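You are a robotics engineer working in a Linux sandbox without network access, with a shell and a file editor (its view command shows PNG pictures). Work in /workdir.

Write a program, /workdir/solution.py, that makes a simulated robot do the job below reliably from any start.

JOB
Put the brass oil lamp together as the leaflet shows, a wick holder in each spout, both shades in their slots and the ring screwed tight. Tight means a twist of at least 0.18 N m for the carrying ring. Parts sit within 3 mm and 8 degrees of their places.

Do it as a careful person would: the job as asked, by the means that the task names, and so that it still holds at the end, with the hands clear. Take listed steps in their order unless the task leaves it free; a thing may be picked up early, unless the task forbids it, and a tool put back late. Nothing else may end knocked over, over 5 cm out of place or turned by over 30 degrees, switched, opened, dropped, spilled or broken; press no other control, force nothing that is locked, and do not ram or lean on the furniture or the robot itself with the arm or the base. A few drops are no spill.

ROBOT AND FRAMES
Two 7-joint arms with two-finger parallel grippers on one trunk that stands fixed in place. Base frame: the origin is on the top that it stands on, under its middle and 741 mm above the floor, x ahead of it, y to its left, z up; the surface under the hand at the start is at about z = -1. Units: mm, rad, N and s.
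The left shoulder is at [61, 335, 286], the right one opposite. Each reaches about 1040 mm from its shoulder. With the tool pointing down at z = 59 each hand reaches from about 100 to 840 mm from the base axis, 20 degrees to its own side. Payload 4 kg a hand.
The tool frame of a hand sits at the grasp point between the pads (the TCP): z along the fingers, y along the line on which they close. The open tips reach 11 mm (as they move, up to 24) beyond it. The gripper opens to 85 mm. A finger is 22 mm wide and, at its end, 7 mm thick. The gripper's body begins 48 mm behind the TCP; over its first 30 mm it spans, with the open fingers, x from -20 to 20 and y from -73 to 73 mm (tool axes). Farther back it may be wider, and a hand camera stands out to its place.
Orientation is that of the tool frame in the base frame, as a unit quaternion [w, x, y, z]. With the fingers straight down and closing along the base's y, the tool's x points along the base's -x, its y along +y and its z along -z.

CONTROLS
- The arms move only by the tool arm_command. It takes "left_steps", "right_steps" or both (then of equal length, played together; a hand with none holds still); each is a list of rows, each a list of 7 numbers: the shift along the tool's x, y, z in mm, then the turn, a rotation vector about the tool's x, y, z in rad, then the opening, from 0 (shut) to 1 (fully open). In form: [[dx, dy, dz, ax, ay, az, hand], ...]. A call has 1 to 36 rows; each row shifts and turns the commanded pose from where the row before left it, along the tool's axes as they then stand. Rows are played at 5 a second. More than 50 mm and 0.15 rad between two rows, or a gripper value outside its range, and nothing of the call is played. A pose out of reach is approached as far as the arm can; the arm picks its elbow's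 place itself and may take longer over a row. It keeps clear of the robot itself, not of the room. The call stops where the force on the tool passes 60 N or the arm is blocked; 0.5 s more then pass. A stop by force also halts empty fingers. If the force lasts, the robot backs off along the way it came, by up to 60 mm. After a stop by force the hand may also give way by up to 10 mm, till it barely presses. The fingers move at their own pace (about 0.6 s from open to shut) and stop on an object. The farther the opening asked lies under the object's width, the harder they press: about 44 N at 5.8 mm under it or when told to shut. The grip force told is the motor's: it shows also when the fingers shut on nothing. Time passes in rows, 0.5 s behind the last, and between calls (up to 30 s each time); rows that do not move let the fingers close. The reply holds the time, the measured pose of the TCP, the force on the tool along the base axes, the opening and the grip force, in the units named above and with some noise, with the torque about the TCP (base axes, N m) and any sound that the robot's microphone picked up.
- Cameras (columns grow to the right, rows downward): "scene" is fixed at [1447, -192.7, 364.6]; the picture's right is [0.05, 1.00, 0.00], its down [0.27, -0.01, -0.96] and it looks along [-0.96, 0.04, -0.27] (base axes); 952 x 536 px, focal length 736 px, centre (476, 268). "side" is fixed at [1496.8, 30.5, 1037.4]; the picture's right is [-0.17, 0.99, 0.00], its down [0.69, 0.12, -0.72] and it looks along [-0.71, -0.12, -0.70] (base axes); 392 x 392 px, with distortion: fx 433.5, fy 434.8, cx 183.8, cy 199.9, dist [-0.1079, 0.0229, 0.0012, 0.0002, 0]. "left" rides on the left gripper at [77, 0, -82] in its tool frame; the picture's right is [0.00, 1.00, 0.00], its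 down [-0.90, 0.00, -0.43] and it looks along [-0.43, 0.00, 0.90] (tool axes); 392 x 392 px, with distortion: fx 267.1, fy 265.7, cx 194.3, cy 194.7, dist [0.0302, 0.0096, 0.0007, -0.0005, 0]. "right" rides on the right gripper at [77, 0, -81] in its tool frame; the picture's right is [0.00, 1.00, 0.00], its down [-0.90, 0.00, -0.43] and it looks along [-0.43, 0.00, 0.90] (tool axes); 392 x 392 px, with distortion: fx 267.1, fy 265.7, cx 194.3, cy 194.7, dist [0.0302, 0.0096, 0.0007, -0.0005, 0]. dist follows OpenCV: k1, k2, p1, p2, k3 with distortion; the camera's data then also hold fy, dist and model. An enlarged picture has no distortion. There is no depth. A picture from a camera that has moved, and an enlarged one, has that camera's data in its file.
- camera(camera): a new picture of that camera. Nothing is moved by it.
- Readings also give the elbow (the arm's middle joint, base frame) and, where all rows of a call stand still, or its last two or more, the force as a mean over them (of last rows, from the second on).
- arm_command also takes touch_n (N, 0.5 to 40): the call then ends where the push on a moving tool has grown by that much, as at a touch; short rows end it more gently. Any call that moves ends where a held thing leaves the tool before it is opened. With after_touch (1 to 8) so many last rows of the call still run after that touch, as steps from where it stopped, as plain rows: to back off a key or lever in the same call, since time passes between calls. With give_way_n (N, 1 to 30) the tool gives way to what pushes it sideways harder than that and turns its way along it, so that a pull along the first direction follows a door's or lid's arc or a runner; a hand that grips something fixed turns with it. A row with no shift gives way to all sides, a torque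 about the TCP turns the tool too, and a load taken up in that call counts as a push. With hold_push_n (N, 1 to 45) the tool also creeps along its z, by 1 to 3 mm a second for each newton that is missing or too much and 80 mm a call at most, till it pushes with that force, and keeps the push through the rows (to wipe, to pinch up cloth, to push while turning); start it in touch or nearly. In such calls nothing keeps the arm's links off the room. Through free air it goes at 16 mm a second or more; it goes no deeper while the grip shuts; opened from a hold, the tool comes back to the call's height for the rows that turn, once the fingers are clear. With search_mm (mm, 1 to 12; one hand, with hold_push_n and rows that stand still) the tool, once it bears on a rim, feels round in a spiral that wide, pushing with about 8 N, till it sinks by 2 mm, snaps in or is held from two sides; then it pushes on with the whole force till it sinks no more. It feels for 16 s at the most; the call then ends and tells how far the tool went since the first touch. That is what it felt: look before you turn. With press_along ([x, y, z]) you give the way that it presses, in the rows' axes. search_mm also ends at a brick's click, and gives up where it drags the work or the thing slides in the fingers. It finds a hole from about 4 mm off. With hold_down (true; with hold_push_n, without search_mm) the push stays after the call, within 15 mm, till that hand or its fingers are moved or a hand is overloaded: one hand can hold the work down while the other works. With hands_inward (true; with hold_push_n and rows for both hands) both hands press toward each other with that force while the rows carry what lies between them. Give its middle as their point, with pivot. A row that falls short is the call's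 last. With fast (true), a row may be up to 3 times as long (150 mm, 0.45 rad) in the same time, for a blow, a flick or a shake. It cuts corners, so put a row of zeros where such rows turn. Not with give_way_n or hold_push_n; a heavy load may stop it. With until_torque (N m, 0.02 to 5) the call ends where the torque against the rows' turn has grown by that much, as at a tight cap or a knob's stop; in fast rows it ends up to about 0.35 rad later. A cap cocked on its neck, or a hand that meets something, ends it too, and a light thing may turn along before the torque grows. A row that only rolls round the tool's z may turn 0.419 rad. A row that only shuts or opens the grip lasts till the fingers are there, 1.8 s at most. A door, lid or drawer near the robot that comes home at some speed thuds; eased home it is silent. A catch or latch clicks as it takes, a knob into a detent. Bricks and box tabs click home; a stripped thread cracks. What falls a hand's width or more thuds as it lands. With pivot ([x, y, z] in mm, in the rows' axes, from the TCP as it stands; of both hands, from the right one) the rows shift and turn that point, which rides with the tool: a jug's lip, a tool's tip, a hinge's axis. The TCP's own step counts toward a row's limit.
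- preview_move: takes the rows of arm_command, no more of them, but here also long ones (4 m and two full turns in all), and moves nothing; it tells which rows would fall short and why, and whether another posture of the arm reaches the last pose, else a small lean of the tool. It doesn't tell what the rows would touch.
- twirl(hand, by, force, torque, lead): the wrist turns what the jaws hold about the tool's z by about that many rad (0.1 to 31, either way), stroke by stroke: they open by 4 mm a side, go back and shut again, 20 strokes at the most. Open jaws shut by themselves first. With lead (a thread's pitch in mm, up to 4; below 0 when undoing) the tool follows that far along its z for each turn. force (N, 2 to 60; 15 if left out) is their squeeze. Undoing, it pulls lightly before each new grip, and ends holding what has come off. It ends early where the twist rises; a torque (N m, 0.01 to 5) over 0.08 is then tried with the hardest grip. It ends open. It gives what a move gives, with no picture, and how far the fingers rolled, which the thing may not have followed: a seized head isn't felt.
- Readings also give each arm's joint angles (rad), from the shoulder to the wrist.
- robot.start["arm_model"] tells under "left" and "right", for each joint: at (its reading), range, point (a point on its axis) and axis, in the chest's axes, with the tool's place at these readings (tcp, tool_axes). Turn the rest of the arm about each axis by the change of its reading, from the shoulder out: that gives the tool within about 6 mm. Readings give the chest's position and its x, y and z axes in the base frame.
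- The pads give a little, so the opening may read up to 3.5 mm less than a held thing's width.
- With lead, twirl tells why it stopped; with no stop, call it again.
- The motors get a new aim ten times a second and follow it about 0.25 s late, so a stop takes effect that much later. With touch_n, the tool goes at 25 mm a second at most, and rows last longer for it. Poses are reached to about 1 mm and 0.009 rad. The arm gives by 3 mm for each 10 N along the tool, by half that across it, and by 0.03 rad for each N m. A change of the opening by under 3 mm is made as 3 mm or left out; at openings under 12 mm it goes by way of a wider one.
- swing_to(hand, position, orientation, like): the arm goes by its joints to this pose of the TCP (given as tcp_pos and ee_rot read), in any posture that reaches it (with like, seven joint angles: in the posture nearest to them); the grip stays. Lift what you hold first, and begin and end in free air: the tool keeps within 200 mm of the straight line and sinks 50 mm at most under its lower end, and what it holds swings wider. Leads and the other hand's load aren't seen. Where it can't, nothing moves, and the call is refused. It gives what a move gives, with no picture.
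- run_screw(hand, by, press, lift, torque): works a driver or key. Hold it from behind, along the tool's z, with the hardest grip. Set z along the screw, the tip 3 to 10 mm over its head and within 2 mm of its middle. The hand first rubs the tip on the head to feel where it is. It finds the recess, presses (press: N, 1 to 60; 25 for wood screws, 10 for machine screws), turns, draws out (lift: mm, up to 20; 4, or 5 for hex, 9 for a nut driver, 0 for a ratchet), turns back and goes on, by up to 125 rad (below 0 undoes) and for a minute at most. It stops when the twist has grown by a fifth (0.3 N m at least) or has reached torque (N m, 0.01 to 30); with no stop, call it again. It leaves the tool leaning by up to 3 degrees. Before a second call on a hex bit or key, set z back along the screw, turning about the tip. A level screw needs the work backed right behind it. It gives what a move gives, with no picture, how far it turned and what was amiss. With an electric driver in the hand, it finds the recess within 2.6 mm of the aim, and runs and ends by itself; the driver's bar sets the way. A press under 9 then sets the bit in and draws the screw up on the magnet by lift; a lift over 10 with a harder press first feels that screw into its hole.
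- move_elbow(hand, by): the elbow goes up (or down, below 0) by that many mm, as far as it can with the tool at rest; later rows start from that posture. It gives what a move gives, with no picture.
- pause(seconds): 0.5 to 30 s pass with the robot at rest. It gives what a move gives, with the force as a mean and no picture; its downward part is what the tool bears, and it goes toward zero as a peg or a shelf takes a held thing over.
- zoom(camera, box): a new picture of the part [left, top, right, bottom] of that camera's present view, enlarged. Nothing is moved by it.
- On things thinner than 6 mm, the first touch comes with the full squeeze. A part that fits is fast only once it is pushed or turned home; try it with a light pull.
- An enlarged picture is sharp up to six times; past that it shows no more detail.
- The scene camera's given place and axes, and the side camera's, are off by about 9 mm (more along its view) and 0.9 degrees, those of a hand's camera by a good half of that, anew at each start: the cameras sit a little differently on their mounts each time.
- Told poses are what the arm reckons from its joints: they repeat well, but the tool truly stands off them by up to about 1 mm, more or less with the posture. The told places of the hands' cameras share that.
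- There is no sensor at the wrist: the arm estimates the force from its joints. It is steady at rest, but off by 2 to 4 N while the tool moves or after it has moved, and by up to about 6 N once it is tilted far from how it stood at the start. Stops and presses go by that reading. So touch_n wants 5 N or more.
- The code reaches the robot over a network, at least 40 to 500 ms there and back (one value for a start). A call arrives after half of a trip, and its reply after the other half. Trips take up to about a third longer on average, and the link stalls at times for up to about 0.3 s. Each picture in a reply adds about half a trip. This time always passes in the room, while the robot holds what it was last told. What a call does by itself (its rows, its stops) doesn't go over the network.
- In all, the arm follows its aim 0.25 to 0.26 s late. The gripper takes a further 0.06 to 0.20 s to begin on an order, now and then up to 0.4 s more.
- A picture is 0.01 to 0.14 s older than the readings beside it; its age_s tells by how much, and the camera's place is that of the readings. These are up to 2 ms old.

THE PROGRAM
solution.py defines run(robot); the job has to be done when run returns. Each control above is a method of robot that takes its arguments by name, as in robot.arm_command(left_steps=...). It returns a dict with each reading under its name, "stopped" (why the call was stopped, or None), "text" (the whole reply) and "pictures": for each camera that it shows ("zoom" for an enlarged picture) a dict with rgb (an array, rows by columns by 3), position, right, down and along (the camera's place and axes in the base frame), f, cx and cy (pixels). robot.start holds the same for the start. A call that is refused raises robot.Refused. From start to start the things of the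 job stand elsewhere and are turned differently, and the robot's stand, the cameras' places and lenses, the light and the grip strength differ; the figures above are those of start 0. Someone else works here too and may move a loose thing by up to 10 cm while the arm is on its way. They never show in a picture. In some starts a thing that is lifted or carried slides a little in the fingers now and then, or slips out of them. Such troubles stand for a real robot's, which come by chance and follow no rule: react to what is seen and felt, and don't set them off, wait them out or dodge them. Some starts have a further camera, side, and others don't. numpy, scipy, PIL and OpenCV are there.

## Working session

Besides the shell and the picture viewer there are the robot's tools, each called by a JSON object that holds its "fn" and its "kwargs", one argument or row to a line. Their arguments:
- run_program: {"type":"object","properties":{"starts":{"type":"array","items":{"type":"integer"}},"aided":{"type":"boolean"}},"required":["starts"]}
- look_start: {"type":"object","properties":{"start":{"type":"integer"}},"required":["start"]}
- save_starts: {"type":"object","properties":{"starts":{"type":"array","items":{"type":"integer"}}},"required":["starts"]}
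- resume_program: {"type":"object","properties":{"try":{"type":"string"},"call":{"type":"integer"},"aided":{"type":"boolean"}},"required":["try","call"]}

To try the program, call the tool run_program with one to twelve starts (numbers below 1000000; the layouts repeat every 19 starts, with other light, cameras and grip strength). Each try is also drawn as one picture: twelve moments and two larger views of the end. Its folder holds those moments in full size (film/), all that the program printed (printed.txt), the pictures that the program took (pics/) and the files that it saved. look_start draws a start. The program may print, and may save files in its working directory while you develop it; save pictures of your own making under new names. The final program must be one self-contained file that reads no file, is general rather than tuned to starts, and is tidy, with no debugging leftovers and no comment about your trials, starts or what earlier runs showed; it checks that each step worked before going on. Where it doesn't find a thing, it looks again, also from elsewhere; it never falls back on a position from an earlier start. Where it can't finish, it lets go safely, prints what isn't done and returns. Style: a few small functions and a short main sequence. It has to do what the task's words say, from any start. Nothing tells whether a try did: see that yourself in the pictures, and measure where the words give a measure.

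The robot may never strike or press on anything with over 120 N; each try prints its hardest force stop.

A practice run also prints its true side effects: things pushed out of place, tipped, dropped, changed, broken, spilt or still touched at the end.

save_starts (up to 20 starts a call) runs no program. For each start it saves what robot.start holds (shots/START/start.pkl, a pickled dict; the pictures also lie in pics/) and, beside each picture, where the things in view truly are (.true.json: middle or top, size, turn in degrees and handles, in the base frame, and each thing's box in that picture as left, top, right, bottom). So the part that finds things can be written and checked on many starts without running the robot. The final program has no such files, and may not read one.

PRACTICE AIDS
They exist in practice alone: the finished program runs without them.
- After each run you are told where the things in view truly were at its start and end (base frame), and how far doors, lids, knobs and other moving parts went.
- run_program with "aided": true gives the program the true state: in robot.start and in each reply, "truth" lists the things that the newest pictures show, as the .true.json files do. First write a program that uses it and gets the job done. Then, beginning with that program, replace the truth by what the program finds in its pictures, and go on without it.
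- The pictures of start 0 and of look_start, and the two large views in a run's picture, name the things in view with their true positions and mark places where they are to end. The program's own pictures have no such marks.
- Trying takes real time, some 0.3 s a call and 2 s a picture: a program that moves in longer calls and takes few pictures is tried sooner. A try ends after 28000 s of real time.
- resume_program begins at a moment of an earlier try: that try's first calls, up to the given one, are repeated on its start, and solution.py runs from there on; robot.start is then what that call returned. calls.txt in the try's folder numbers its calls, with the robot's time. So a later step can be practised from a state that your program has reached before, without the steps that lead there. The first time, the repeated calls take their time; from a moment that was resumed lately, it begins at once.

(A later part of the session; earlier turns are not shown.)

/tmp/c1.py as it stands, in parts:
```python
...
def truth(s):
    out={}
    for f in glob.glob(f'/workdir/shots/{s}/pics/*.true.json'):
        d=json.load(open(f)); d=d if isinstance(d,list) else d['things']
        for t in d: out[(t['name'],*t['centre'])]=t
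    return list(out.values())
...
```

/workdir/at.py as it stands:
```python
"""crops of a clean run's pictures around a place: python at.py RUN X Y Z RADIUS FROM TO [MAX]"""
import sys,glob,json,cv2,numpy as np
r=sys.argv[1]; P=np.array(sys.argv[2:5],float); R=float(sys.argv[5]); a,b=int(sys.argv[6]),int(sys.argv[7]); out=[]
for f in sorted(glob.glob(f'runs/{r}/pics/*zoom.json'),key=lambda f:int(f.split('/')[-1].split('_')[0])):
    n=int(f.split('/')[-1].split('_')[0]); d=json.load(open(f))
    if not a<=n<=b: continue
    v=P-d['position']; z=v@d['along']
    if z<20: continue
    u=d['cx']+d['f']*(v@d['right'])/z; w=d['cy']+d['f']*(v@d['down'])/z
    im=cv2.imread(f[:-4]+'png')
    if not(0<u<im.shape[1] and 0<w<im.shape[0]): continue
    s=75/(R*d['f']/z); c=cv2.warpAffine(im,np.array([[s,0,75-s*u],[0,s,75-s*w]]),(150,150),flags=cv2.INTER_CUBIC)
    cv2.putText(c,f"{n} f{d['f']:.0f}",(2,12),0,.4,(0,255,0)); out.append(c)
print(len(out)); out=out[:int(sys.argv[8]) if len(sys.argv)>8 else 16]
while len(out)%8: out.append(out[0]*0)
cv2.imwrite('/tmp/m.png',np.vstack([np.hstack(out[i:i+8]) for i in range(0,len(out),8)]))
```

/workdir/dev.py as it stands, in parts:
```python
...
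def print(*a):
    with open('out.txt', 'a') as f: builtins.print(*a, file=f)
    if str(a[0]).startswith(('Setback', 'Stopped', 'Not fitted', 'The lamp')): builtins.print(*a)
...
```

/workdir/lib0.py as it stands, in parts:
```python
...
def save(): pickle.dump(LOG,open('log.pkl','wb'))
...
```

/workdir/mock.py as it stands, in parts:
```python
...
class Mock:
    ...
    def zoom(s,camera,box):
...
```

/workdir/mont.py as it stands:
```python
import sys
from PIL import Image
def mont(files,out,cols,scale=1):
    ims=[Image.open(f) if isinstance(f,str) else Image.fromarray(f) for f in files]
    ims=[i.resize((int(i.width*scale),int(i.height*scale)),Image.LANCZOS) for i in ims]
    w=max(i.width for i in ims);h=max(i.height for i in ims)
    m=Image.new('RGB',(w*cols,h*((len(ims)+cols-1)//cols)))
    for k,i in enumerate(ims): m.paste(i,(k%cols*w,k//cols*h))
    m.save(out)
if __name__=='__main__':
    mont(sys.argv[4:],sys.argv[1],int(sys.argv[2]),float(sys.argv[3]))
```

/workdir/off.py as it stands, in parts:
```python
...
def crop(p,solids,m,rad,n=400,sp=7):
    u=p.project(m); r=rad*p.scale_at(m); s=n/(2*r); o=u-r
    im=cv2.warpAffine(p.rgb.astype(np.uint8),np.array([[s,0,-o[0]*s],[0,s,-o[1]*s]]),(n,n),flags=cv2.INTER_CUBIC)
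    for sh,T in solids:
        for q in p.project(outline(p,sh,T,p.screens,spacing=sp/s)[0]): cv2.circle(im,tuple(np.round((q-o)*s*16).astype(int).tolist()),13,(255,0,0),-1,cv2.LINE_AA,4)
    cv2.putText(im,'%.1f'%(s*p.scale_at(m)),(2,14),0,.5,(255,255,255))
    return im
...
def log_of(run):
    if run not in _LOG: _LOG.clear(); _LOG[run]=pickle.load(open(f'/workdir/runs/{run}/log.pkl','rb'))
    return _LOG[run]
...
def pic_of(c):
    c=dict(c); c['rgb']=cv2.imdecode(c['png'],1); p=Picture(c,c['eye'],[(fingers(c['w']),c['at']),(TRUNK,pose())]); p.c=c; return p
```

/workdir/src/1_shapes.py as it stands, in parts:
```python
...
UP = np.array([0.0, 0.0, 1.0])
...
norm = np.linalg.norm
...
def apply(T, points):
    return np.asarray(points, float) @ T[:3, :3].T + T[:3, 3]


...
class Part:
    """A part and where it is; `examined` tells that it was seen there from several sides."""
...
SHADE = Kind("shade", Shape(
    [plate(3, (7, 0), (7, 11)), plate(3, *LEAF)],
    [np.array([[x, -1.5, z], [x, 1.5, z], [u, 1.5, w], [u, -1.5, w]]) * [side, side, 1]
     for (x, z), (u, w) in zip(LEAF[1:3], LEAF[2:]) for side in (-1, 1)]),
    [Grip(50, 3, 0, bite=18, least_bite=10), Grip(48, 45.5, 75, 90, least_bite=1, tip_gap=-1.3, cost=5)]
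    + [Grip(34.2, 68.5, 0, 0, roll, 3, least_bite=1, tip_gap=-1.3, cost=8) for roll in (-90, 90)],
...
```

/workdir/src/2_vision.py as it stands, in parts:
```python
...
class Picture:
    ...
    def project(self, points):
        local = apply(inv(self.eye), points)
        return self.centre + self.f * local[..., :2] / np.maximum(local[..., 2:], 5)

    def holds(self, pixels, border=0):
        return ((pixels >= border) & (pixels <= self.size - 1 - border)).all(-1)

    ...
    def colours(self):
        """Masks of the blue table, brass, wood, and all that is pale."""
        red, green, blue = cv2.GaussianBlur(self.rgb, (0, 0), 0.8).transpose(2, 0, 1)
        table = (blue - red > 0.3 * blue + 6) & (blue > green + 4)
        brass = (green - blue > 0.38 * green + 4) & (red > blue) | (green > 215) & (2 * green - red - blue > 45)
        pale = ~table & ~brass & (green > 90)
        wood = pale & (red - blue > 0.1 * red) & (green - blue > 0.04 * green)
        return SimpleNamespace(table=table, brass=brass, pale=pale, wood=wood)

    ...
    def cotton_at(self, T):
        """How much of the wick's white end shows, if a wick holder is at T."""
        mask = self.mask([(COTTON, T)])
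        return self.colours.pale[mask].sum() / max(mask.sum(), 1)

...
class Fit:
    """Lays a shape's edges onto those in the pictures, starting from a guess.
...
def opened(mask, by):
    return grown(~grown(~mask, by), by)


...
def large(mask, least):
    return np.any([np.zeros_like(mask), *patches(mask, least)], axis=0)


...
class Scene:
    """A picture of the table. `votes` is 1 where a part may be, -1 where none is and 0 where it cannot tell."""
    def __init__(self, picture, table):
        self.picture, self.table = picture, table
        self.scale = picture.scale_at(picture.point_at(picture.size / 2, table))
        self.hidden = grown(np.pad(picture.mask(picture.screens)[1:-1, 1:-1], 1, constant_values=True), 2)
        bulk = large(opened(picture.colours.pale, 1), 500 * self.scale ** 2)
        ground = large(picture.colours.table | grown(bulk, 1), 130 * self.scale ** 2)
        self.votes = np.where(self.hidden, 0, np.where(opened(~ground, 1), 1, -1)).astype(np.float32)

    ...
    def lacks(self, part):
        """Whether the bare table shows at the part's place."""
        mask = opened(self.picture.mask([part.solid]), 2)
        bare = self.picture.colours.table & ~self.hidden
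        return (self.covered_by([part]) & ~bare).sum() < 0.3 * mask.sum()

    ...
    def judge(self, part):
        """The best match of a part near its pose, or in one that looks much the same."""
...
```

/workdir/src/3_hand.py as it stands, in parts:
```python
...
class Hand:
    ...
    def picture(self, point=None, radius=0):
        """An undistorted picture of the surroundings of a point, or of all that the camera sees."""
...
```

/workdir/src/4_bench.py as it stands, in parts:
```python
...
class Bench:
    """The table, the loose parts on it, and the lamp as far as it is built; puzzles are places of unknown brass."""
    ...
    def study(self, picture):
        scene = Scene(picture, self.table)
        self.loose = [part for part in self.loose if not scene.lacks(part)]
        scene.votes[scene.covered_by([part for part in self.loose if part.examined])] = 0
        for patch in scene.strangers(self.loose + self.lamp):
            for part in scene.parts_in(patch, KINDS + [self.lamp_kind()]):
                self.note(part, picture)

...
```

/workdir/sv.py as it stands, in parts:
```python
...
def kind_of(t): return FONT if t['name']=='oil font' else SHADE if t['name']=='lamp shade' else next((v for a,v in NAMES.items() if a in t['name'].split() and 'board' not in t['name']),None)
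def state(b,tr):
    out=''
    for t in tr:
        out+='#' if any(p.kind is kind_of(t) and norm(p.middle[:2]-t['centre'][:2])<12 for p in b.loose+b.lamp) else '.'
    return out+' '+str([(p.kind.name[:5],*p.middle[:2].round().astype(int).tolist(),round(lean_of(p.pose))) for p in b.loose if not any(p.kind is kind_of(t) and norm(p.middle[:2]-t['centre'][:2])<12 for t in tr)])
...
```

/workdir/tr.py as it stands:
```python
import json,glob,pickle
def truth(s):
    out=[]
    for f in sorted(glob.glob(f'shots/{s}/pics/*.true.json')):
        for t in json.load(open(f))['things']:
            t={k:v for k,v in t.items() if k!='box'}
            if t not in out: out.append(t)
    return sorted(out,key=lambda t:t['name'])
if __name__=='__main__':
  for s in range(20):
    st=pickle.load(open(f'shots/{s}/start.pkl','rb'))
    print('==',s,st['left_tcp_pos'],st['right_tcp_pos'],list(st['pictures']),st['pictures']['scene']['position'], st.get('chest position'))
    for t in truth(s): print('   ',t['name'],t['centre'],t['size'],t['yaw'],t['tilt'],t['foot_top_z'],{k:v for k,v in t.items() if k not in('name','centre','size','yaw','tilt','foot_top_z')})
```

{"fn": "save_starts", "kwargs": {
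  "starts": [1020,1021,1022,1023,1024,1025,1026,1027,1028,1029,1030,1031,1032,1033,1034,1035,1036,1037,1038,1039]
}}

```text
start 1020: the simulator could not run this start; take another
shots/1021: start.pkl, pics/000_scene.true.json, pics/000_right.true.json, pics/000_left.true.json, pics/000_side.true.json
shots/1022: start.pkl, pics/000_scene.true.json, pics/000_right.true.json, pics/000_left.true.json, pics/000_side.true.json
shots/1023: start.pkl, pics/000_scene.true.json, pics/000_right.true.json, pics/000_left.true.json, pics/000_side.true.json
shots/1024: start.pkl, pics/000_scene.true.json, pics/000_right.true.json, pics/000_left.true.json, pics/000_side.true.json
shots/1025: start.pkl, pics/000_scene.true.json, pics/000_right.true.json, pics/000_left.true.json, pics/000_side.true.json
shots/1026: start.pkl, pics/000_scene.true.json, pics/000_right.true.json, pics/000_left.true.json, pics/000_side.true.json
shots/1027: start.pkl, pics/000_scene.true.json, pics/000_right.true.json, pics/000_left.true.json, pics/000_side.true.json
shots/1028: start.pkl, pics/000_scene.true.json, pics/000_right.true.json, pics/000_left.true.json, pics/000_side.true.json
shots/1029: start.pkl, pics/000_scene.true.json, pics/000_right.true.json, pics/000_left.true.json, pics/000_side.true.json
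shots/1030: start.pkl, pics/000_scene.true.json, pics/000_right.true.json, pics/000_left.true.json, pics/000_side.true.json
shots/1031: start.pkl, pics/000_scene.true.json, pics/000_right.true.json, pics/000_left.true.json, pics/000_side.true.json
shots/1032: start.pkl, pics/000_scene.true.json, pics/000_right.true.json, pics/000_left.true.json, pics/000_side.true.json
shots/1033: start.pkl, pics/000_scene.true.json, pics/000_right.true.json, pics/000_left.true.json, pics/000_side.true.json
shots/1034: start.pkl, pics/000_scene.true.json, pics/000_right.true.json, pics/000_left.true.json, pics/000_side.true.json
shots/1035: start.pkl, pics/000_scene.true.json, pics/000_right.true.json, pics/000_left.true.json, pics/000_side.true.json
shots/1036: start.pkl, pics/000_scene.true.json, pics/000_right.true.json, pics/000_left.true.json, pics/000_side.true.json
shots/1037: start.pkl, pics/000_scene.true.json, pics/000_right.true.json, pics/000_left.true.json, pics/000_side.true.json
shots/1038: start.pkl, pics/000_scene.true.json, pics/000_right.true.json, pics/000_left.true.json, pics/000_side.true.json
shots/1039: start.pkl, pics/000_scene.true.json, pics/000_right.true.json, pics/000_left.true.json, pics/000_side.true.json
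```

{"fn": "save_starts", "kwargs": {
  "starts": [1040,1041,1042,1043,1044,1045,1046,1047,1048,1049,1050,1051,1052,1053,1054,1055,1056,1057,1058,1059]
}}

```text
shots/1040: start.pkl, pics/000_scene.true.json, pics/000_right.true.json, pics/000_left.true.json, pics/000_side.true.json
shots/1041: start.pkl, pics/000_scene.true.json, pics/000_right.true.json, pics/000_left.true.json, pics/000_side.true.json
start 1042: the simulator could not run this start; take another
shots/1043: start.pkl, pics/000_scene.true.json, pics/000_right.true.json, pics/000_left.true.json, pics/000_side.true.json
shots/1044: start.pkl, pics/000_scene.true.json, pics/000_right.true.json, pics/000_left.true.json, pics/000_side.true.json
shots/1045: start.pkl, pics/000_scene.true.json, pics/000_right.true.json, pics/000_left.true.json, pics/000_side.true.json
shots/1046: start.pkl, pics/000_scene.true.json, pics/000_right.true.json, pics/000_left.true.json, pics/000_side.true.json
shots/1047: start.pkl, pics/000_scene.true.json, pics/000_right.true.json, pics/000_left.true.json, pics/000_side.true.json
shots/1048: start.pkl, pics/000_scene.true.json, pics/000_right.true.json, pics/000_left.true.json, pics/000_side.true.json
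shots/1049: start.pkl, pics/000_scene.true.json, pics/000_right.true.json, pics/000_left.true.json, pics/000_side.true.json
shots/1050: start.pkl, pics/000_scene.true.json, pics/000_right.true.json, pics/000_left.true.json, pics/000_side.true.json
shots/1051: start.pkl, pics/000_scene.true.json, pics/000_right.true.json, pics/000_left.true.json, pics/000_side.true.json
shots/1052: start.pkl, pics/000_scene.true.json, pics/000_right.true.json, pics/000_left.true.json, pics/000_side.true.json
shots/1053: start.pkl, pics/000_scene.true.json, pics/000_right.true.json, pics/000_left.true.json, pics/000_side.true.json
shots/1054: start.pkl, pics/000_scene.true.json, pics/000_right.true.json, pics/000_left.true.json, pics/000_side.true.json
shots/1055: start.pkl, pics/000_scene.true.json, pics/000_right.true.json, pics/000_left.true.json, pics/000_side.true.json
shots/1056: start.pkl, pics/000_scene.true.json, pics/000_right.true.json, pics/000_left.true.json, pics/000_side.true.json
shots/1057: start.pkl, pics/000_scene.true.json, pics/000_right.true.json, pics/000_left.true.json, pics/000_side.true.json
start 1058: the simulator could not run this start; take another
shots/1059: start.pkl, pics/000_scene.true.json, pics/000_right.true.json, pics/000_left.true.json, pics/000_side.true.json
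```

```bash
cd /workdir; cat > /tmp/c2.py <<'E'
import glob,cv2,numpy as np
rows=[]
for d in glob.glob('/workdir/shots/*'):
    for side in ('left','right'):
        im=cv2.GaussianBlur(cv2.imread(f'{d}/pics/000_{side}.png')[...,::-1].astype(float),(0,0),.8); red,green,blue=im.transpose(2,0,1)
        loose=(blue-red>0.2*blue+6)&(blue>green-4)&(blue>90); tb=(blue-red>0.3*blue+6)&(blue>green+4)
        if loose.sum()<3000: continue
        m=np.median(im[loose],0); rows.append((int(d.split('/')[-1]),side[0],*m.astype(int).tolist(),round(m[0]/m[2],2),round((loose&~tb).sum()/loose.sum(),3)))
f=lambda r:' '.join(map(str,r))
for key,name in ((3,'green'),(5,'r/b'),(6,'miss')):
    rows.sort(key=lambda r:r[key]); print(name,'low',[f(r) for r in rows[:4]],'\n   high',[f(r) for r in rows[-7:]])
print(len(rows))
E
python /tmp/c2.py
```

```text
green low ['1048 r 58 86 136 0.43 0.005', '1011 r 63 92 152 0.41 0.01', '1051 l 63 92 139 0.45 0.005', '1030 l 63 94 147 0.43 0.005'] 
   high ['1023 l 97 134 191 0.51 0.008', '44 r 94 135 206 0.46 0.007', '1033 l 92 136 209 0.44 0.008', '9 r 98 139 218 0.45 0.007', '1054 l 93 140 208 0.45 0.01', '1040 l 98 142 208 0.47 0.007', '1026 l 101 150 232 0.44 0.007']
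r/b low ['1047 r 82 128 210 0.39 0.017', '1048 l 65 99 162 0.4 0.005', '1009 r 66 103 167 0.4 0.007', '3 r 82 131 204 0.4 0.014'] 
   high ['1047 l 88 126 186 0.48 0.008', '1055 l 82 113 169 0.49 0.011', '1056 r 81 116 167 0.49 0.009', '1027 r 86 119 176 0.49 0.01', '1003 l 82 111 165 0.5 0.008', '17 r 74 99 147 0.51 0.005', '1023 l 97 134 191 0.51 0.008']
miss low ['1050 r 73 109 171 0.43 0.004', '1031 l 75 110 163 0.46 0.004', '1048 l 65 99 162 0.4 0.005', '1013 l 64 97 155 0.42 0.005'] 
   high ['1040 r 76 116 180 0.42 0.016', '1008 r 81 115 171 0.47 0.016', '1047 r 82 128 210 0.39 0.017', '13 r 83 125 194 0.43 0.017', '1004 r 68 104 168 0.41 0.028', '1034 l 86 128 199 0.43 0.028', '8 l 74 113 182 0.41 0.038']
154
```

```bash
cd /workdir && cat > /tmp/c3.py <<'E'
import glob,cv2,numpy as np,json
seen=set(); out=[]
for r in sorted(glob.glob('/workdir/runs/0[12]*'))[::-1]:
    s=int(r.split('start')[1])
    if s in seen: continue
    seen.add(s); g=[]
    for f in sorted(glob.glob(r+'/pics/*zoom.png'))[:150]:
        im=cv2.imread(f)[::3,::3,::-1].astype(float); red,green,blue=im.transpose(2,0,1)
        loose=(blue-red>0.2*blue+6)&(blue>green-4)&(blue>70)
        if loose.sum()>2500: g.append(np.median(green[loose]))
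    if g: out.append((s,*np.percentile(g,[0,50,100]).astype(int).tolist()))
out.sort(key=lambda o:o[3]); print(out[:6],out[-8:]); print(sorted(out,key=lambda o:o[1])[:6])
E
python /tmp/c3.py; cat off.py
```

```text
[(49, 90, 115, 136), (5, 83, 109, 139), (16, 91, 116, 139), (11, 80, 115, 139), (47, 98, 118, 140), (46, 84, 119, 140)] [(14, 99, 118, 161), (39, 86, 112, 162), (33, 97, 133, 163), (44, 98, 134, 166), (67, 87, 123, 167), (7, 111, 146, 181), (34, 86, 138, 181), (50, 81, 121, 208)]
[(1, 67, 106, 155), (30, 70, 119, 146), (10, 70, 124, 149), (18, 74, 119, 152), (4, 76, 111, 142), (120, 77, 125, 153)]
import os; os.environ['OPENBLAS_NUM_THREADS']='1'
import glob,json,pickle,time
for f in sorted(glob.glob('/workdir/src/*.py')): exec(compile(open(f).read(),f,'exec'))
from mont import mont
from PIL import Image
np.set_printoptions(precision=2,suppress=True,linewidth=200)
def eye(c): return pose(c['position'],Rotation.from_matrix(np.array([c[k] for k in('right','down','along')]).T).as_matrix())
def load(f):
    c=json.load(open(f.replace('.png','.json'))); c['rgb']=np.array(Image.open(f).convert('RGB')); return c
def draw(p,solids,s=1,crop=None):
    im=cv2.resize(p.rgb.astype(np.uint8),None,fx=s,fy=s,interpolation=cv2.INTER_CUBIC)
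    for sh,T in solids:
        for u in p.project(outline(p,sh,T,p.screens)[0]): cv2.circle(im,tuple(np.round(((u+.5)*s-.5)*16).astype(int).tolist()),12,(255,0,0),-1,cv2.LINE_AA,4)
    if im.shape[1]>im.shape[0]:
        o=(im.shape[1]-im.shape[0])//2; im=im[:,o:o+im.shape[0]]
    return im
def show(T): return f"{T[:3,3]} {Rotation.from_matrix(T[:3,:3]).as_euler('ZYX',degrees=True)}"
def pics(run,*tags):
    out=[]
    for i,c in enumerate(pickle.load(open(glob.glob(f'/workdir/runs/{run}/log.pkl')[0],'rb'))):
        if tags and c['tag'] not in tags: continue
        c['rgb']=cv2.imdecode(c['png'],1); p=Picture(c,c['eye'],[(fingers(c['w']),c['at'])]); p.c=c; p.n=i; out.append(p)
    return out
def calibrated(run):
    P=pics(run); fn=f'/tmp/cal_{run}.pkl'
    try: C=pickle.load(open(fn,'rb'))
    except Exception:
        C={}
        for side in('left','right'):
            ps=[Picture(p.c,inv(p.c['at'])@p.eye) for p in P if p.c['tag']=='padopen' and p.c['side']==side]
            f=Fit(PAD_STRIPES,np.eye(4),ps,(4,4,4,.3,.3,.3))
            for i in range(30):
                g=Fit(PAD_STRIPES,pose(f.pose[:3,3]+RANDOM.normal(size=3)*(4 if i%2 else 1)),ps,(2,2,2,.3,.3,.3))
                if g.quality>f.quality: f=g
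            C[side]=f.pose; print(run,side,show(f.pose),f.quality)
        pickle.dump(C,open(fn,'wb'))
    for p in P: p.eye=p.c['at']@inv(C[p.c['side']])@inv(p.c['at'])@p.eye
    return P
def crop(p,solids,m,rad,n=400,sp=7):
    u=p.project(m); r=rad*p.scale_at(m); s=n/(2*r); o=u-r
    im=cv2.warpAffine(p.rgb.astype(np.uint8),np.array([[s,0,-o[0]*s],[0,s,-o[1]*s]]),(n,n),flags=cv2.INTER_CUBIC)
    for sh,T in solids:
        for q in p.project(outline(p,sh,T,p.screens,spacing=sp/s)[0]): cv2.circle(im,tuple(np.round((q-o)*s*16).astype(int).tolist()),13,(255,0,0),-1,cv2.LINE_AA,4)
    cv2.putText(im,'%.1f'%(s*p.scale_at(m)),(2,14),0,.5,(255,255,255))
    return im
_LOG={}
def log_of(run):
    if run not in _LOG: _LOG.clear(); _LOG[run]=pickle.load(open(f'/workdir/runs/{run}/log.pkl','rb'))
    return _LOG[run]
def pic(run,n):
    c=dict(log_of(run)[n]); c['rgb']=cv2.imdecode(c['png'],1); p=Picture(c,c['eye'],[(fingers(c['w']),c['at']),(TRUNK,pose())]); p.c=c; p.n=n; return p
def pic_of(c):
    c=dict(c); c['rgb']=cv2.imdecode(c['png'],1); p=Picture(c,c['eye'],[(fingers(c['w']),c['at']),(TRUNK,pose())]); p.c=c; return p
```

```bash
cd /workdir && cat > gain.py <<'E'
"""survey replay under other exposure: python gain.py GAIN RUN..."""
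import sys,warnings; warnings.simplefilter('ignore')
from sv import *
g=float(sys.argv[1])
for run in sys.argv[2:]:
    s=int(run.split('start')[1]); tr=[t for t in truth(s%19) if kind_of(t)]; b=Bench(); n=0
    for c in log_of(run):
        if c['tag']=='take': break
        if c['tag']!='look_around': continue
        c=dict(c); c['png']=cv2.imencode('.png',np.clip(cv2.imdecode(c['png'],1)*g,0,255).astype(np.uint8))[1]; p=pic_of(c)
        if p.f<300:
            n+=1
            if n>6: break
            sc=Scene(p,b.table); b.loose=[q for q in b.loose if not sc.lacks(q)]
        else: b.study(p)
    st=state(b,tr)
    print(g,run[4:],'missing',[t['name'].split()[-1][:6]+str(t['centre'][:2]) for i,t in enumerate(tr) if st[i]=='.'],st[len(tr):],flush=True)
E
R="021_start0 021_start1 021_start4 021_start5 021_start9 021_start12 021_start14 021_start16"
(timeout 570 python gain.py 1.7 $R > /tmp/g17.txt 2>&1 &); timeout 570 python gain.py 0.65 $R; sleep 20; cat /tmp/g17.txt
```

```text
0.65 start0 missing []  []
0.65 start1 missing ['ring[305.0, 317.0]']  []
0.65 start4 missing []  []
0.65 start5 missing []  []
0.65 start9 missing []  []
0.65 start12 missing ['shade[342.0, 134.0]', 'turnin[345.0, -288.0]']  []
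0.65 start14 missing []  []
0.65 start16 missing []  []
1.7 start0 missing ['shade[279.0, 65.0]', 'collar[82.0, -39.0]']  []
1.7 start1 missing ['ring[305.0, 317.0]', 'shade[152.0, 154.0]', 'collar[279.0, -53.0]']  []
1.7 start4 missing ['collar[257.0, 196.0]']  []
1.7 start5 missing []  []
1.7 start9 missing ['shade[242.0, 109.0]', 'shade[194.0, 163.0]', 'arm[710.0, -245.0]', 'collar[475.0, -1.0]']  []
```

```bash
cd /workdir && cat /tmp/g17.txt | tail -3; cat > /tmp/c4.py <<'E'
import sys; sys.path.insert(0,'/workdir')
from sv import *
ims=[]
for run,P in (('021_start0',(279,65,30)),('021_start9',(220,135,30)),('021_start9',(710,-245,5))):
    c=next(c for c in log_of(run) if c['tag']=='look_around' and c['f']>300 and pic_of(c).holds(pic_of(c).project(np.array(P)),100))
    row=[]
    for g in (1,1.4,1.7):
        d=dict(c); d['png']=cv2.imencode('.png',np.clip(cv2.imdecode(c['png'],1)*g,0,255).astype(np.uint8))[1]; p=pic_of(d)
        row.append(crop(p,[],np.array(P),100,190)); k=p.colours; v=Scene(p,0).votes
        p.rgb=np.dstack([k.brass*255,(v>0)*200,k.pale*255]); row.append(crop(p,[],np.array(P),100,190))
    ims.append(np.hstack(row))
Image.fromarray(np.vstack(ims)).save('/tmp/m.png')
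E
python /tmp/c4.py
```

```text
1.7 start5 missing []  []
1.7 start9 missing ['shade[242.0, 109.0]', 'shade[194.0, 163.0]', 'arm[710.0, -245.0]', 'collar[475.0, -1.0]']  []
1.7 start12 missing ['shade[389.0, 80.0]', 'shade[342.0, 134.0]', 'turnin[345.0, -288.0]', 'collar[124.0, 255.0]']  []
```

View /tmp/m.png

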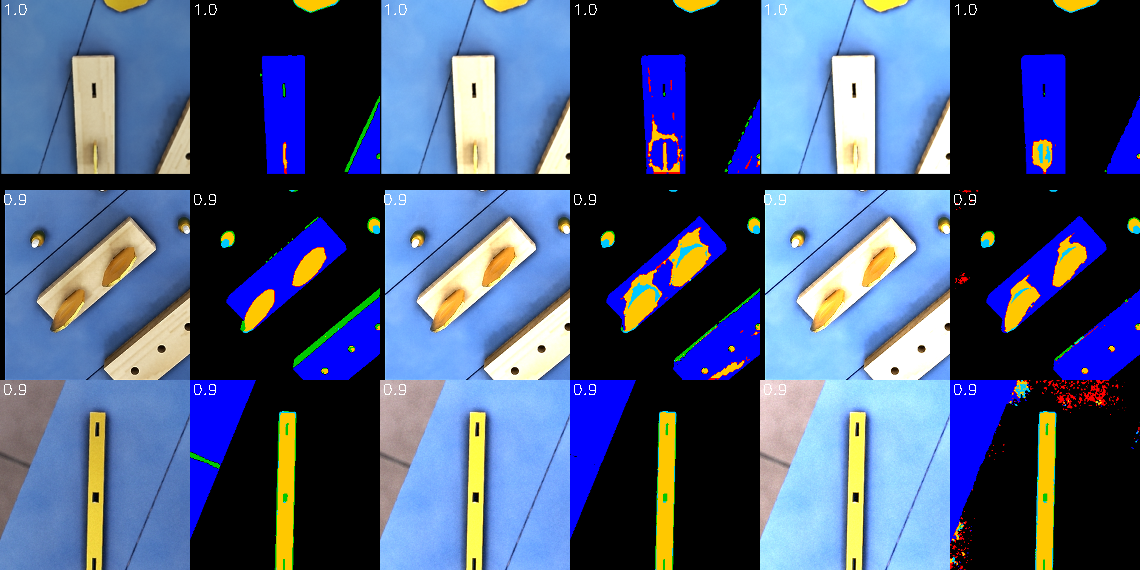

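```bash
cd /workdir && R="021_start0 021_start4 021_start5 021_start9 021_start12 021_start14 021_start16 016_start34 020_start7"
(python gain.py 1 $R > /tmp/g10old.txt 2>&1; python gain.py 1.4 021_start0 021_start9 021_start12 021_start16 >> /tmp/g10old.txt 2>&1) > /dev/null 2>&1 &
sleep 5; mkdir -p /tmp/oldsrc; cp src/*.py /tmp/oldsrc/; sleep 540; cat /tmp/g10old.txt
```

```text
1.0 start0 missing []  []
1.0 start4 missing []  []
1.0 start5 missing []  []
1.0 start9 missing []  []
1.0 start12 missing ['turnin[345.0, -288.0]']  []
1.0 start14 missing []  []
1.0 start16 missing []  []
1.0 start34 missing []  []
1.0 start7 missing []  []
1.4 start0 missing []  []
1.4 start9 missing ['shade[242.0, 109.0]', 'shade[194.0, 163.0]', 'arm[710.0, -245.0]', 'collar[475.0, -1.0]']  []
1.4 start12 missing ['shade[389.0, 80.0]', 'turnin[345.0, -288.0]', 'collar[124.0, 255.0]']  []
1.4 start16 missing ['shade[212.0, 122.0]']  []
```

```bash
cd /workdir && python - <<'E'
import sys; sys.path.insert(0,'/workdir'); from ed import *
sub('''        table = (blue - red > 0.3 * blue + 6) & (blue > green + 4)
        brass = (green - blue > 0.38 * green + 4) & (red > blue) | (green > 215) & (2 * green - red - blue > 45)
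        pale = ~table & ~brass & (green > 90)
''','''        table = (blue - red > 0.3 * blue + 6) & (blue > green + 4) | (blue > 250) & (red < 205)
        exposure = max(np.median(green[table]) / 130, 1) if table.any() else 1
        glare = (green > 215 * exposure) & (2 * green - red - blue > 45)
        brass = (red > blue) & (glare | (green - blue > 0.38 * green + 4))
        pale = ~table & ~brass & (green > 90 * exposure)
''')
sub('bulk = large(opened(picture.colours.pale, 1), 500 * self.scale ** 2)','bulk = large(opened(picture.colours.pale, 1), 800 * self.scale ** 2)')
E
R="021_start0 021_start4 021_start5 021_start9 021_start12 021_start14 021_start16 016_start34 020_start7"
(python gain.py 1 $R > /tmp/g10.txt 2>&1) > /dev/null 2>&1 &
timeout 280 python gain.py 1.4 021_start0 021_start9 021_start12 021_start16;  timeout 280 python gain.py 1.7 021_start0 021_start9 021_start12 021_start16; cat /tmp/g10.txt
```

```text
1.4 start0 missing ['foot[407.0, -155.0]']  []
1.4 start9 missing []  []
1.4 start12 missing ['turnin[345.0, -288.0]']  []
1.4 start16 missing []  []
1.7 start0 missing []  []
1.7 start9 missing ['cover[597.0, -149.0]', 'foot[243.0, -117.0]', 'arm[710.0, -245.0]']  []
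1.7 start12 missing ['cover[706.0, -280.0]', 'turnin[345.0, -288.0]']  []
1.7 start16 missing []  []
1.0 start0 missing []  []
1.0 start4 missing []  []
1.0 start5 missing []  []
1.0 start9 missing []  []
1.0 start12 missing ['turnin[345.0, -288.0]']  []
1.0 start14 missing []  []
1.0 start16 missing []  []
1.0 start34 missing []  []
```

```bash
cd /workdir && cat > /tmp/c4.py <<'E'
import sys; sys.path.insert(0,'/workdir')
from sv import *
ims=[]
for run,P,g in (('021_start0',(407,-155,10),1.4),('021_start9',(597,-149,5),1.7),('021_start9',(710,-245,5),1.7),('021_start9',(243,-117,5),1.7)):
    cs=[c for c in log_of(run)[:40] if c['tag']=='look_around' and c['f']>300 and pic_of(c).holds(pic_of(c).project(np.array(P)),60)]
    row=[]
    for c in (cs*4)[:4]:
        d=dict(c); d['png']=cv2.imencode('.png',np.clip(cv2.imdecode(c['png'],1)*g,0,255).astype(np.uint8))[1]; p=pic_of(d)
        row.append(crop(p,[],np.array(P),100,140)); k=p.colours; v=Scene(p,0).votes
        p.rgb=np.dstack([k.brass*255,(v>0)*200,k.pale*255]); row.append(crop(p,[],np.array(P),100,140))
    ims.append(np.hstack(row))
Image.fromarray(np.vstack(ims)).save('/tmp/m.png')
E
python /tmp/c4.py; cp /tmp/m.png /tmp/m1.png; python at.py 022_start50 330 130 20 130 0 40 8; python -c "
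import cv2,numpy as np
a,b=cv2.imread('/tmp/m1.png'),cv2.imread('/tmp/m.png'); cv2.imwrite('/tmp/m.png',np.vstack([a,cv2.resize(b,(1120,140))]))"
```

```text
8Traceback (most recent call last):
  File "/tmp/c4.py", line 11, in <module>
    ims.append(np.hstack(row))
               ~~~~~~~~~^^^^^
    return _nx.concatenate(arrs, 1, dtype=dtype, casting=casting)
           ~~~~~~~~~~~~~~~^^^^^^^^^^^^^^^^^^^^^^^^^^^^^^^^^^^^^^^
ValueError: need at least one array to concatenate
Traceback (most recent call last):
  File "<string>", line 3, in <module>
    a,b=cv2.imread('/tmp/m1.png'),cv2.imread('/tmp/m.png'); cv2.imwrite('/tmp/m.png',np.vstack([a,cv2.resize(b,(1120,140))]))
                                                                                     ~~~~~~~~~^^^^^^^^^^^^^^^^^^^^^^^^^^^^^^
ValueError: all the input array dimensions except for the concatenation axis must match exactly, but along dimension 1, the array at index 0 has size 1140 and the array at index 1 has size 1120
```

View /tmp/m.png

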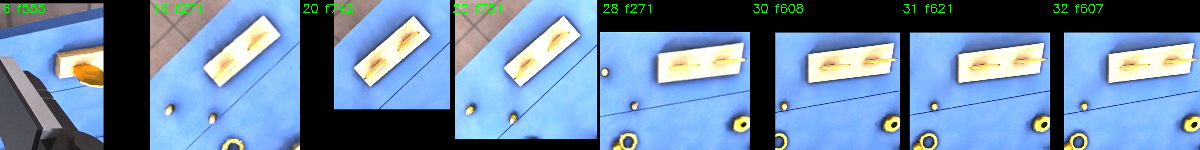

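```bash
cd /workdir && sed -i "s/cs=\[c for c in log_of(run)\[:40\] if.*/cs=sorted([c for c in log_of(run)[:40] if c['tag']=='look_around' and c['f']>300],key=lambda c:abs(pic_of(c).project(np.array(P))-pic_of(c).size\/2).max())/" /tmp/c4.py && python /tmp/c4.py
```

```text
(no output)
```

View /tmp/m.png

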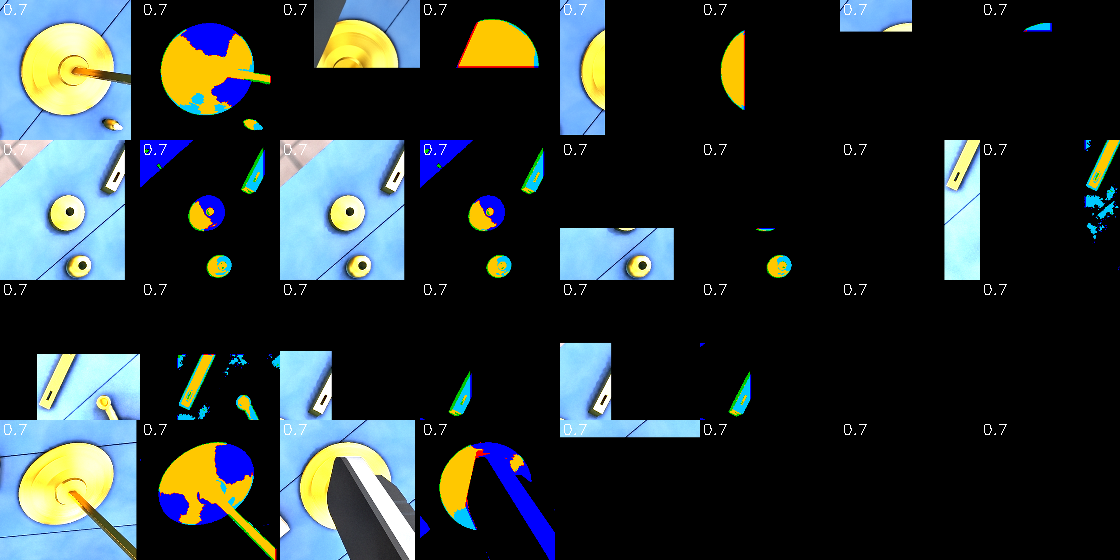

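```bash
cd /workdir && python - <<'E'
import sys; sys.path.insert(0,'/workdir'); from ed import *
sub('''        glare = (green > 215 * exposure) & (2 * green - red - blue > 45)
        brass = (red > blue) & (glare | (green - blue > 0.38 * green + 4))
        pale = ~table & ~brass & (green > 90 * exposure)
''','''        yellow = (red > blue) & (green - blue > 0.38 * green + 4)
        light = ~table & ~yellow & (green > 90 * exposure)
        glare = light & (green > 215) & (2 * green - red - blue > 45)
        if exposure > 1.1:  # shadows on bright wood then have that colour too, but make up less of their patch
            labels, count = ndimage.label(light)
            glare &= ndimage.mean(glare, labels, range(count + 1))[labels] > 0.4
        brass, pale = yellow | glare, light & ~glare
''')
sub('(blue > 250) & (red < 205)','(blue > 250) & (red < 215)')
E
(python gain.py 1.7 021_start0 021_start9 021_start12 021_start16 021_start4 021_start14 > /tmp/g17.txt 2>&1) > /dev/null 2>&1 &
timeout 570 python gain.py 1.4 021_start0 021_start9 021_start12 021_start16 021_start4 021_start14 021_start5; cat /tmp/g17.txt
```

```text
1.4 start0 missing []  []
1.4 start9 missing []  []
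1.4 start12 missing ['turnin[345.0, -288.0]']  []
1.4 start16 missing ['shade[212.0, 122.0]']  []
1.4 start4 missing []  []
1.4 start14 missing []  []
1.4 start5 missing []  []
1.7 start0 missing []  []
1.7 start9 missing []  []
1.7 start12 missing ['turnin[345.0, -288.0]']  []
1.7 start16 missing []  []
1.7 start4 missing []  []
1.7 start14 missing []  []
```

```bash
cd /workdir && cat > /tmp/c5.py <<'E'
import sys,warnings; warnings.simplefilter('ignore'); sys.path.insert(0,'/workdir')
from sv import *
def gained(c,g):
    d=dict(c); d['png']=cv2.imencode('.png',np.clip(cv2.imdecode(c['png'],1)*g,0,255).astype(np.uint8))[1]; return pic_of(d)
G=(0.6,1,1.4,1.7); cot=[]; tk=collections.defaultdict(list); low=[]
for run in sys.argv[1:]:
    for i,c in enumerate(log_of(run)):
        if not c['fits']: continue
        name=c['fits'][-1][0]
        if c['tag']=='pose_in_seat' and name=='WICK':
            f=max(c['fits'],key=lambda f:f[2])
            if f[2]>.8: cot.append([gained(c,g).cotton_at(f[1]) for g in G])
        if c['tag']=='take':
            name='FONT' if name=='FONT_HOLE' else name
            if name not in globals(): continue
            f=max([f for f in c['fits'] if f[0]==name][-7 if name=='SHADE' else -1:],key=lambda f:f[2]); part=Part(globals()[name],f[1])
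            m=[Scene(gained(c,g),-5).judge(part)[0] for g in G]; tk[name].append(m)
            if min(m)<.6 and m[1]>.6: low.append((run[4:],i,name,np.round(m,2).tolist()))
cot=np.array(cot); print('cotton ok',(cot>.5).mean(0),len(cot))
for k,v in tk.items(): print(k,len(v),np.min(v,0),np.median(v,0))
print(low)
E
timeout 570 python /tmp/c5.py 019_start27 019_start28 019_start30 019_start36 019_start38 019_start41 021_start4 021_start14 021_start17 020_start44
```

```text
cotton ok [0.9  0.92 0.92 0.92] 93
VASE 12 [0.82 0.85 0.84 0.83] [0.93 0.93 0.94 0.94]
BALL 10 [0.84 0.84 0.85 0.86] [0.92 0.92 0.91 0.94]
FONT 13 [0.74 0.79 0.81 0.82] [0.78 0.81 0.83 0.84]
WICK 41 [0.76 0.75 0.76 0.76] [0.94 0.93 0.93 0.92]
COVER 12 [0.86 0.88 0.88 0.89] [0.88 0.89 0.9  0.9 ]
BEAM 11 [0.65 0.7  0.72 0.73] [0.75 0.78 0.8  0.81]
SPOOL 11 [0.9  0.91 0.91 0.9 ] [0.92 0.93 0.93 0.94]
COLLAR 11 [0.84 0.91 0.93 0.93] [0.95 0.96 0.96 0.96]
RING 26 [0.73 0.77 0.82 0.84] [0.84 0.85 0.86 0.87]
SHADE 21 [0.49 0.55 0.38 0.  ] [0.62 0.74 0.62 0.51]
[('start27', 102, 'SHADE', [0.52, 0.7, 0.75, 0.72]), ('start28', 43, 'SHADE', [0.59, 0.66, 0.61, 0.65]), ('start28', 108, 'SHADE', [0.49, 0.71, 0.55, 0.5]), ('start28', 113, 'SHADE', [0.65, 0.78, 0.55, 0.49]), ('start30', 96, 'SHADE', [0.67, 0.78, 0.58, 0.48]), ('start36', 94, 'SHADE', [0.59, 0.8, 0.69, 0.48]), ('start38', 91, 'SHADE', [0.55, 0.67, 0.47, 0.39]), ('start38', 96, 'SHADE', [0.72, 0.8, 0.58, 0.45]), ('start41', 98, 'SHADE', [0.61, 0.75, 0.62, 0.51]), ('start41', 103, 'SHADE', [0.65, 0.75, 0.64, 0.53]), ('start4', 104, 'SHADE', [0.52, 0.66, 0.55, 0.5]), ('start14', 113, 'SHADE', [0.59, 0.74, 0.75, 0.67]), ('start14', 118, 'SHADE', [0.68, 0.72, 0.59, 0.49]), ('start17', 171, 'SHADE', [0.63, 0.74, 0.62, 0.5]), ('start44', 105, 'SHADE', [0.7,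 0.8, 0.72, 0.57])]
```

```bash
cd /workdir && cat > /tmp/c6.py <<'E'
import sys,warnings; warnings.simplefilter('ignore'); sys.path.insert(0,'/workdir')
from sv import *
def gained(c,g):
    d=dict(c); d['png']=cv2.imencode('.png',np.clip(cv2.imdecode(c['png'],1)*g,0,255).astype(np.uint8))[1]; return pic_of(d)
G=(0.6,1,1.4,1.7); res=collections.defaultdict(list)
for run in sys.argv[1:]:
    for i,c in enumerate(log_of(run)):
        if not c['fits']: continue
        name=c['fits'][-1][0]
        if c['tag']=='take' and name=='SHADE':
            f=max(c['fits'][-7:],key=lambda f:f[2]); part=Part(SHADE,f[1])
            J=[Scene(gained(c,g),-5).judge(part)[1] for g in G]
            res['shade take dev'].append([norm(apply(j.pose,50*UP)-apply(f[1],50*UP)) for j in J])
        if c['tag'] in('look_in_hand','look_at_seat','pose_in_seat'):
            f=max(c['fits'],key=lambda f:f[2]); sh=globals()[name]; sh=getattr(sh,'shape',sh)
            q=[Fit(sh,f[1],[gained(c,g)],[.3]*6).quality for g in G]
            if f[2]>.7: res[c['tag']+' '+name].append(np.array(q)/max(q[1],.01)*f[2])
for k,v in sorted(res.items()): print(k,len(v),np.percentile(v,90 if 'dev' in k else 5,axis=0),np.median(v,0))
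E
timeout 570 python /tmp/c6.py 019_start27 019_start28 019_start30 019_start36 019_start38 019_start41 021_start4 021_start14 020_start44
```

```text
look_at_seat BEAM 18 [0.97 0.96 0.97 0.96] [0.99 0.99 0.99 0.99]
look_at_seat FONT 36 [0.84 0.84 0.85 0.86] [0.91 0.91 0.91 0.9 ]
look_at_seat ROD 72 [0.76 0.78 0.77 0.78] [0.88 0.91 0.92 0.92]
look_in_hand BALL 9 [0.83 0.84 0.85 0.85] [0.89 0.88 0.88 0.88]
look_in_hand BEAM 9 [0.91 0.93 0.91 0.86] [0.98 0.98 0.97 0.96]
look_in_hand COLLAR 9 [0.81 0.82 0.82 0.78] [0.85 0.85 0.85 0.84]
look_in_hand COVER 9 [0.87 0.88 0.87 0.87] [0.89 0.89 0.9  0.91]
look_in_hand FONT 9 [0.9 0.9 0.9 0.9] [0.93 0.93 0.93 0.92]
look_in_hand RING 21 [0.84 0.86 0.84 0.82] [0.9  0.89 0.89 0.88]
look_in_hand SHADE 18 [0.76 0.77 0.79 0.79] [0.86 0.86 0.87 0.88]
look_in_hand SPOOL 9 [0.8  0.81 0.81 0.81] [0.83 0.83 0.83 0.84]
look_in_hand VASE 11 [0.93 0.94 0.94 0.94] [0.95 0.95 0.95 0.96]
look_in_hand WICK 36 [0.82 0.82 0.83 0.82] [0.87 0.88 0.88 0.88]
pose_in_seat BALL 9 [0.88 0.9  0.91 0.9 ] [0.92 0.95 0.98 0.98]
pose_in_seat BEAM 9 [0.98 0.99 0.98 0.97] [0.99 0.99 1.   0.99]
pose_in_seat COLLAR 9 [0.95 0.96 0.95 0.92] [0.98 0.98 0.98 0.97]
pose_in_seat COVER 9 [0.85 0.87 0.87 0.88] [0.98 0.99 0.99 0.98]
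pose_in_seat FONT 9 [0.96 0.96 0.96 0.95] [0.97 0.97 0.98 0.97]
pose_in_seat SHADE 58 [0.82 0.82 0.83 0.83] [0.9  0.93 0.92 0.93]
pose_in_seat SPOOL 9 [0.89 0.91 0.91 0.92] [0.93 0.95 0.96 0.95]
pose_in_seat VASE 9 [0.82 0.86 0.86 0.88] [0.89 0.92 0.92 0.92]
pose_in_seat WICK 83 [0.81 0.9  0.91 0.89] [0.95 0.95 0.96 0.94]
shade take dev 19 [0.2  0.17 0.26 0.22] [0.07 0.07 0.07 0.09]
```

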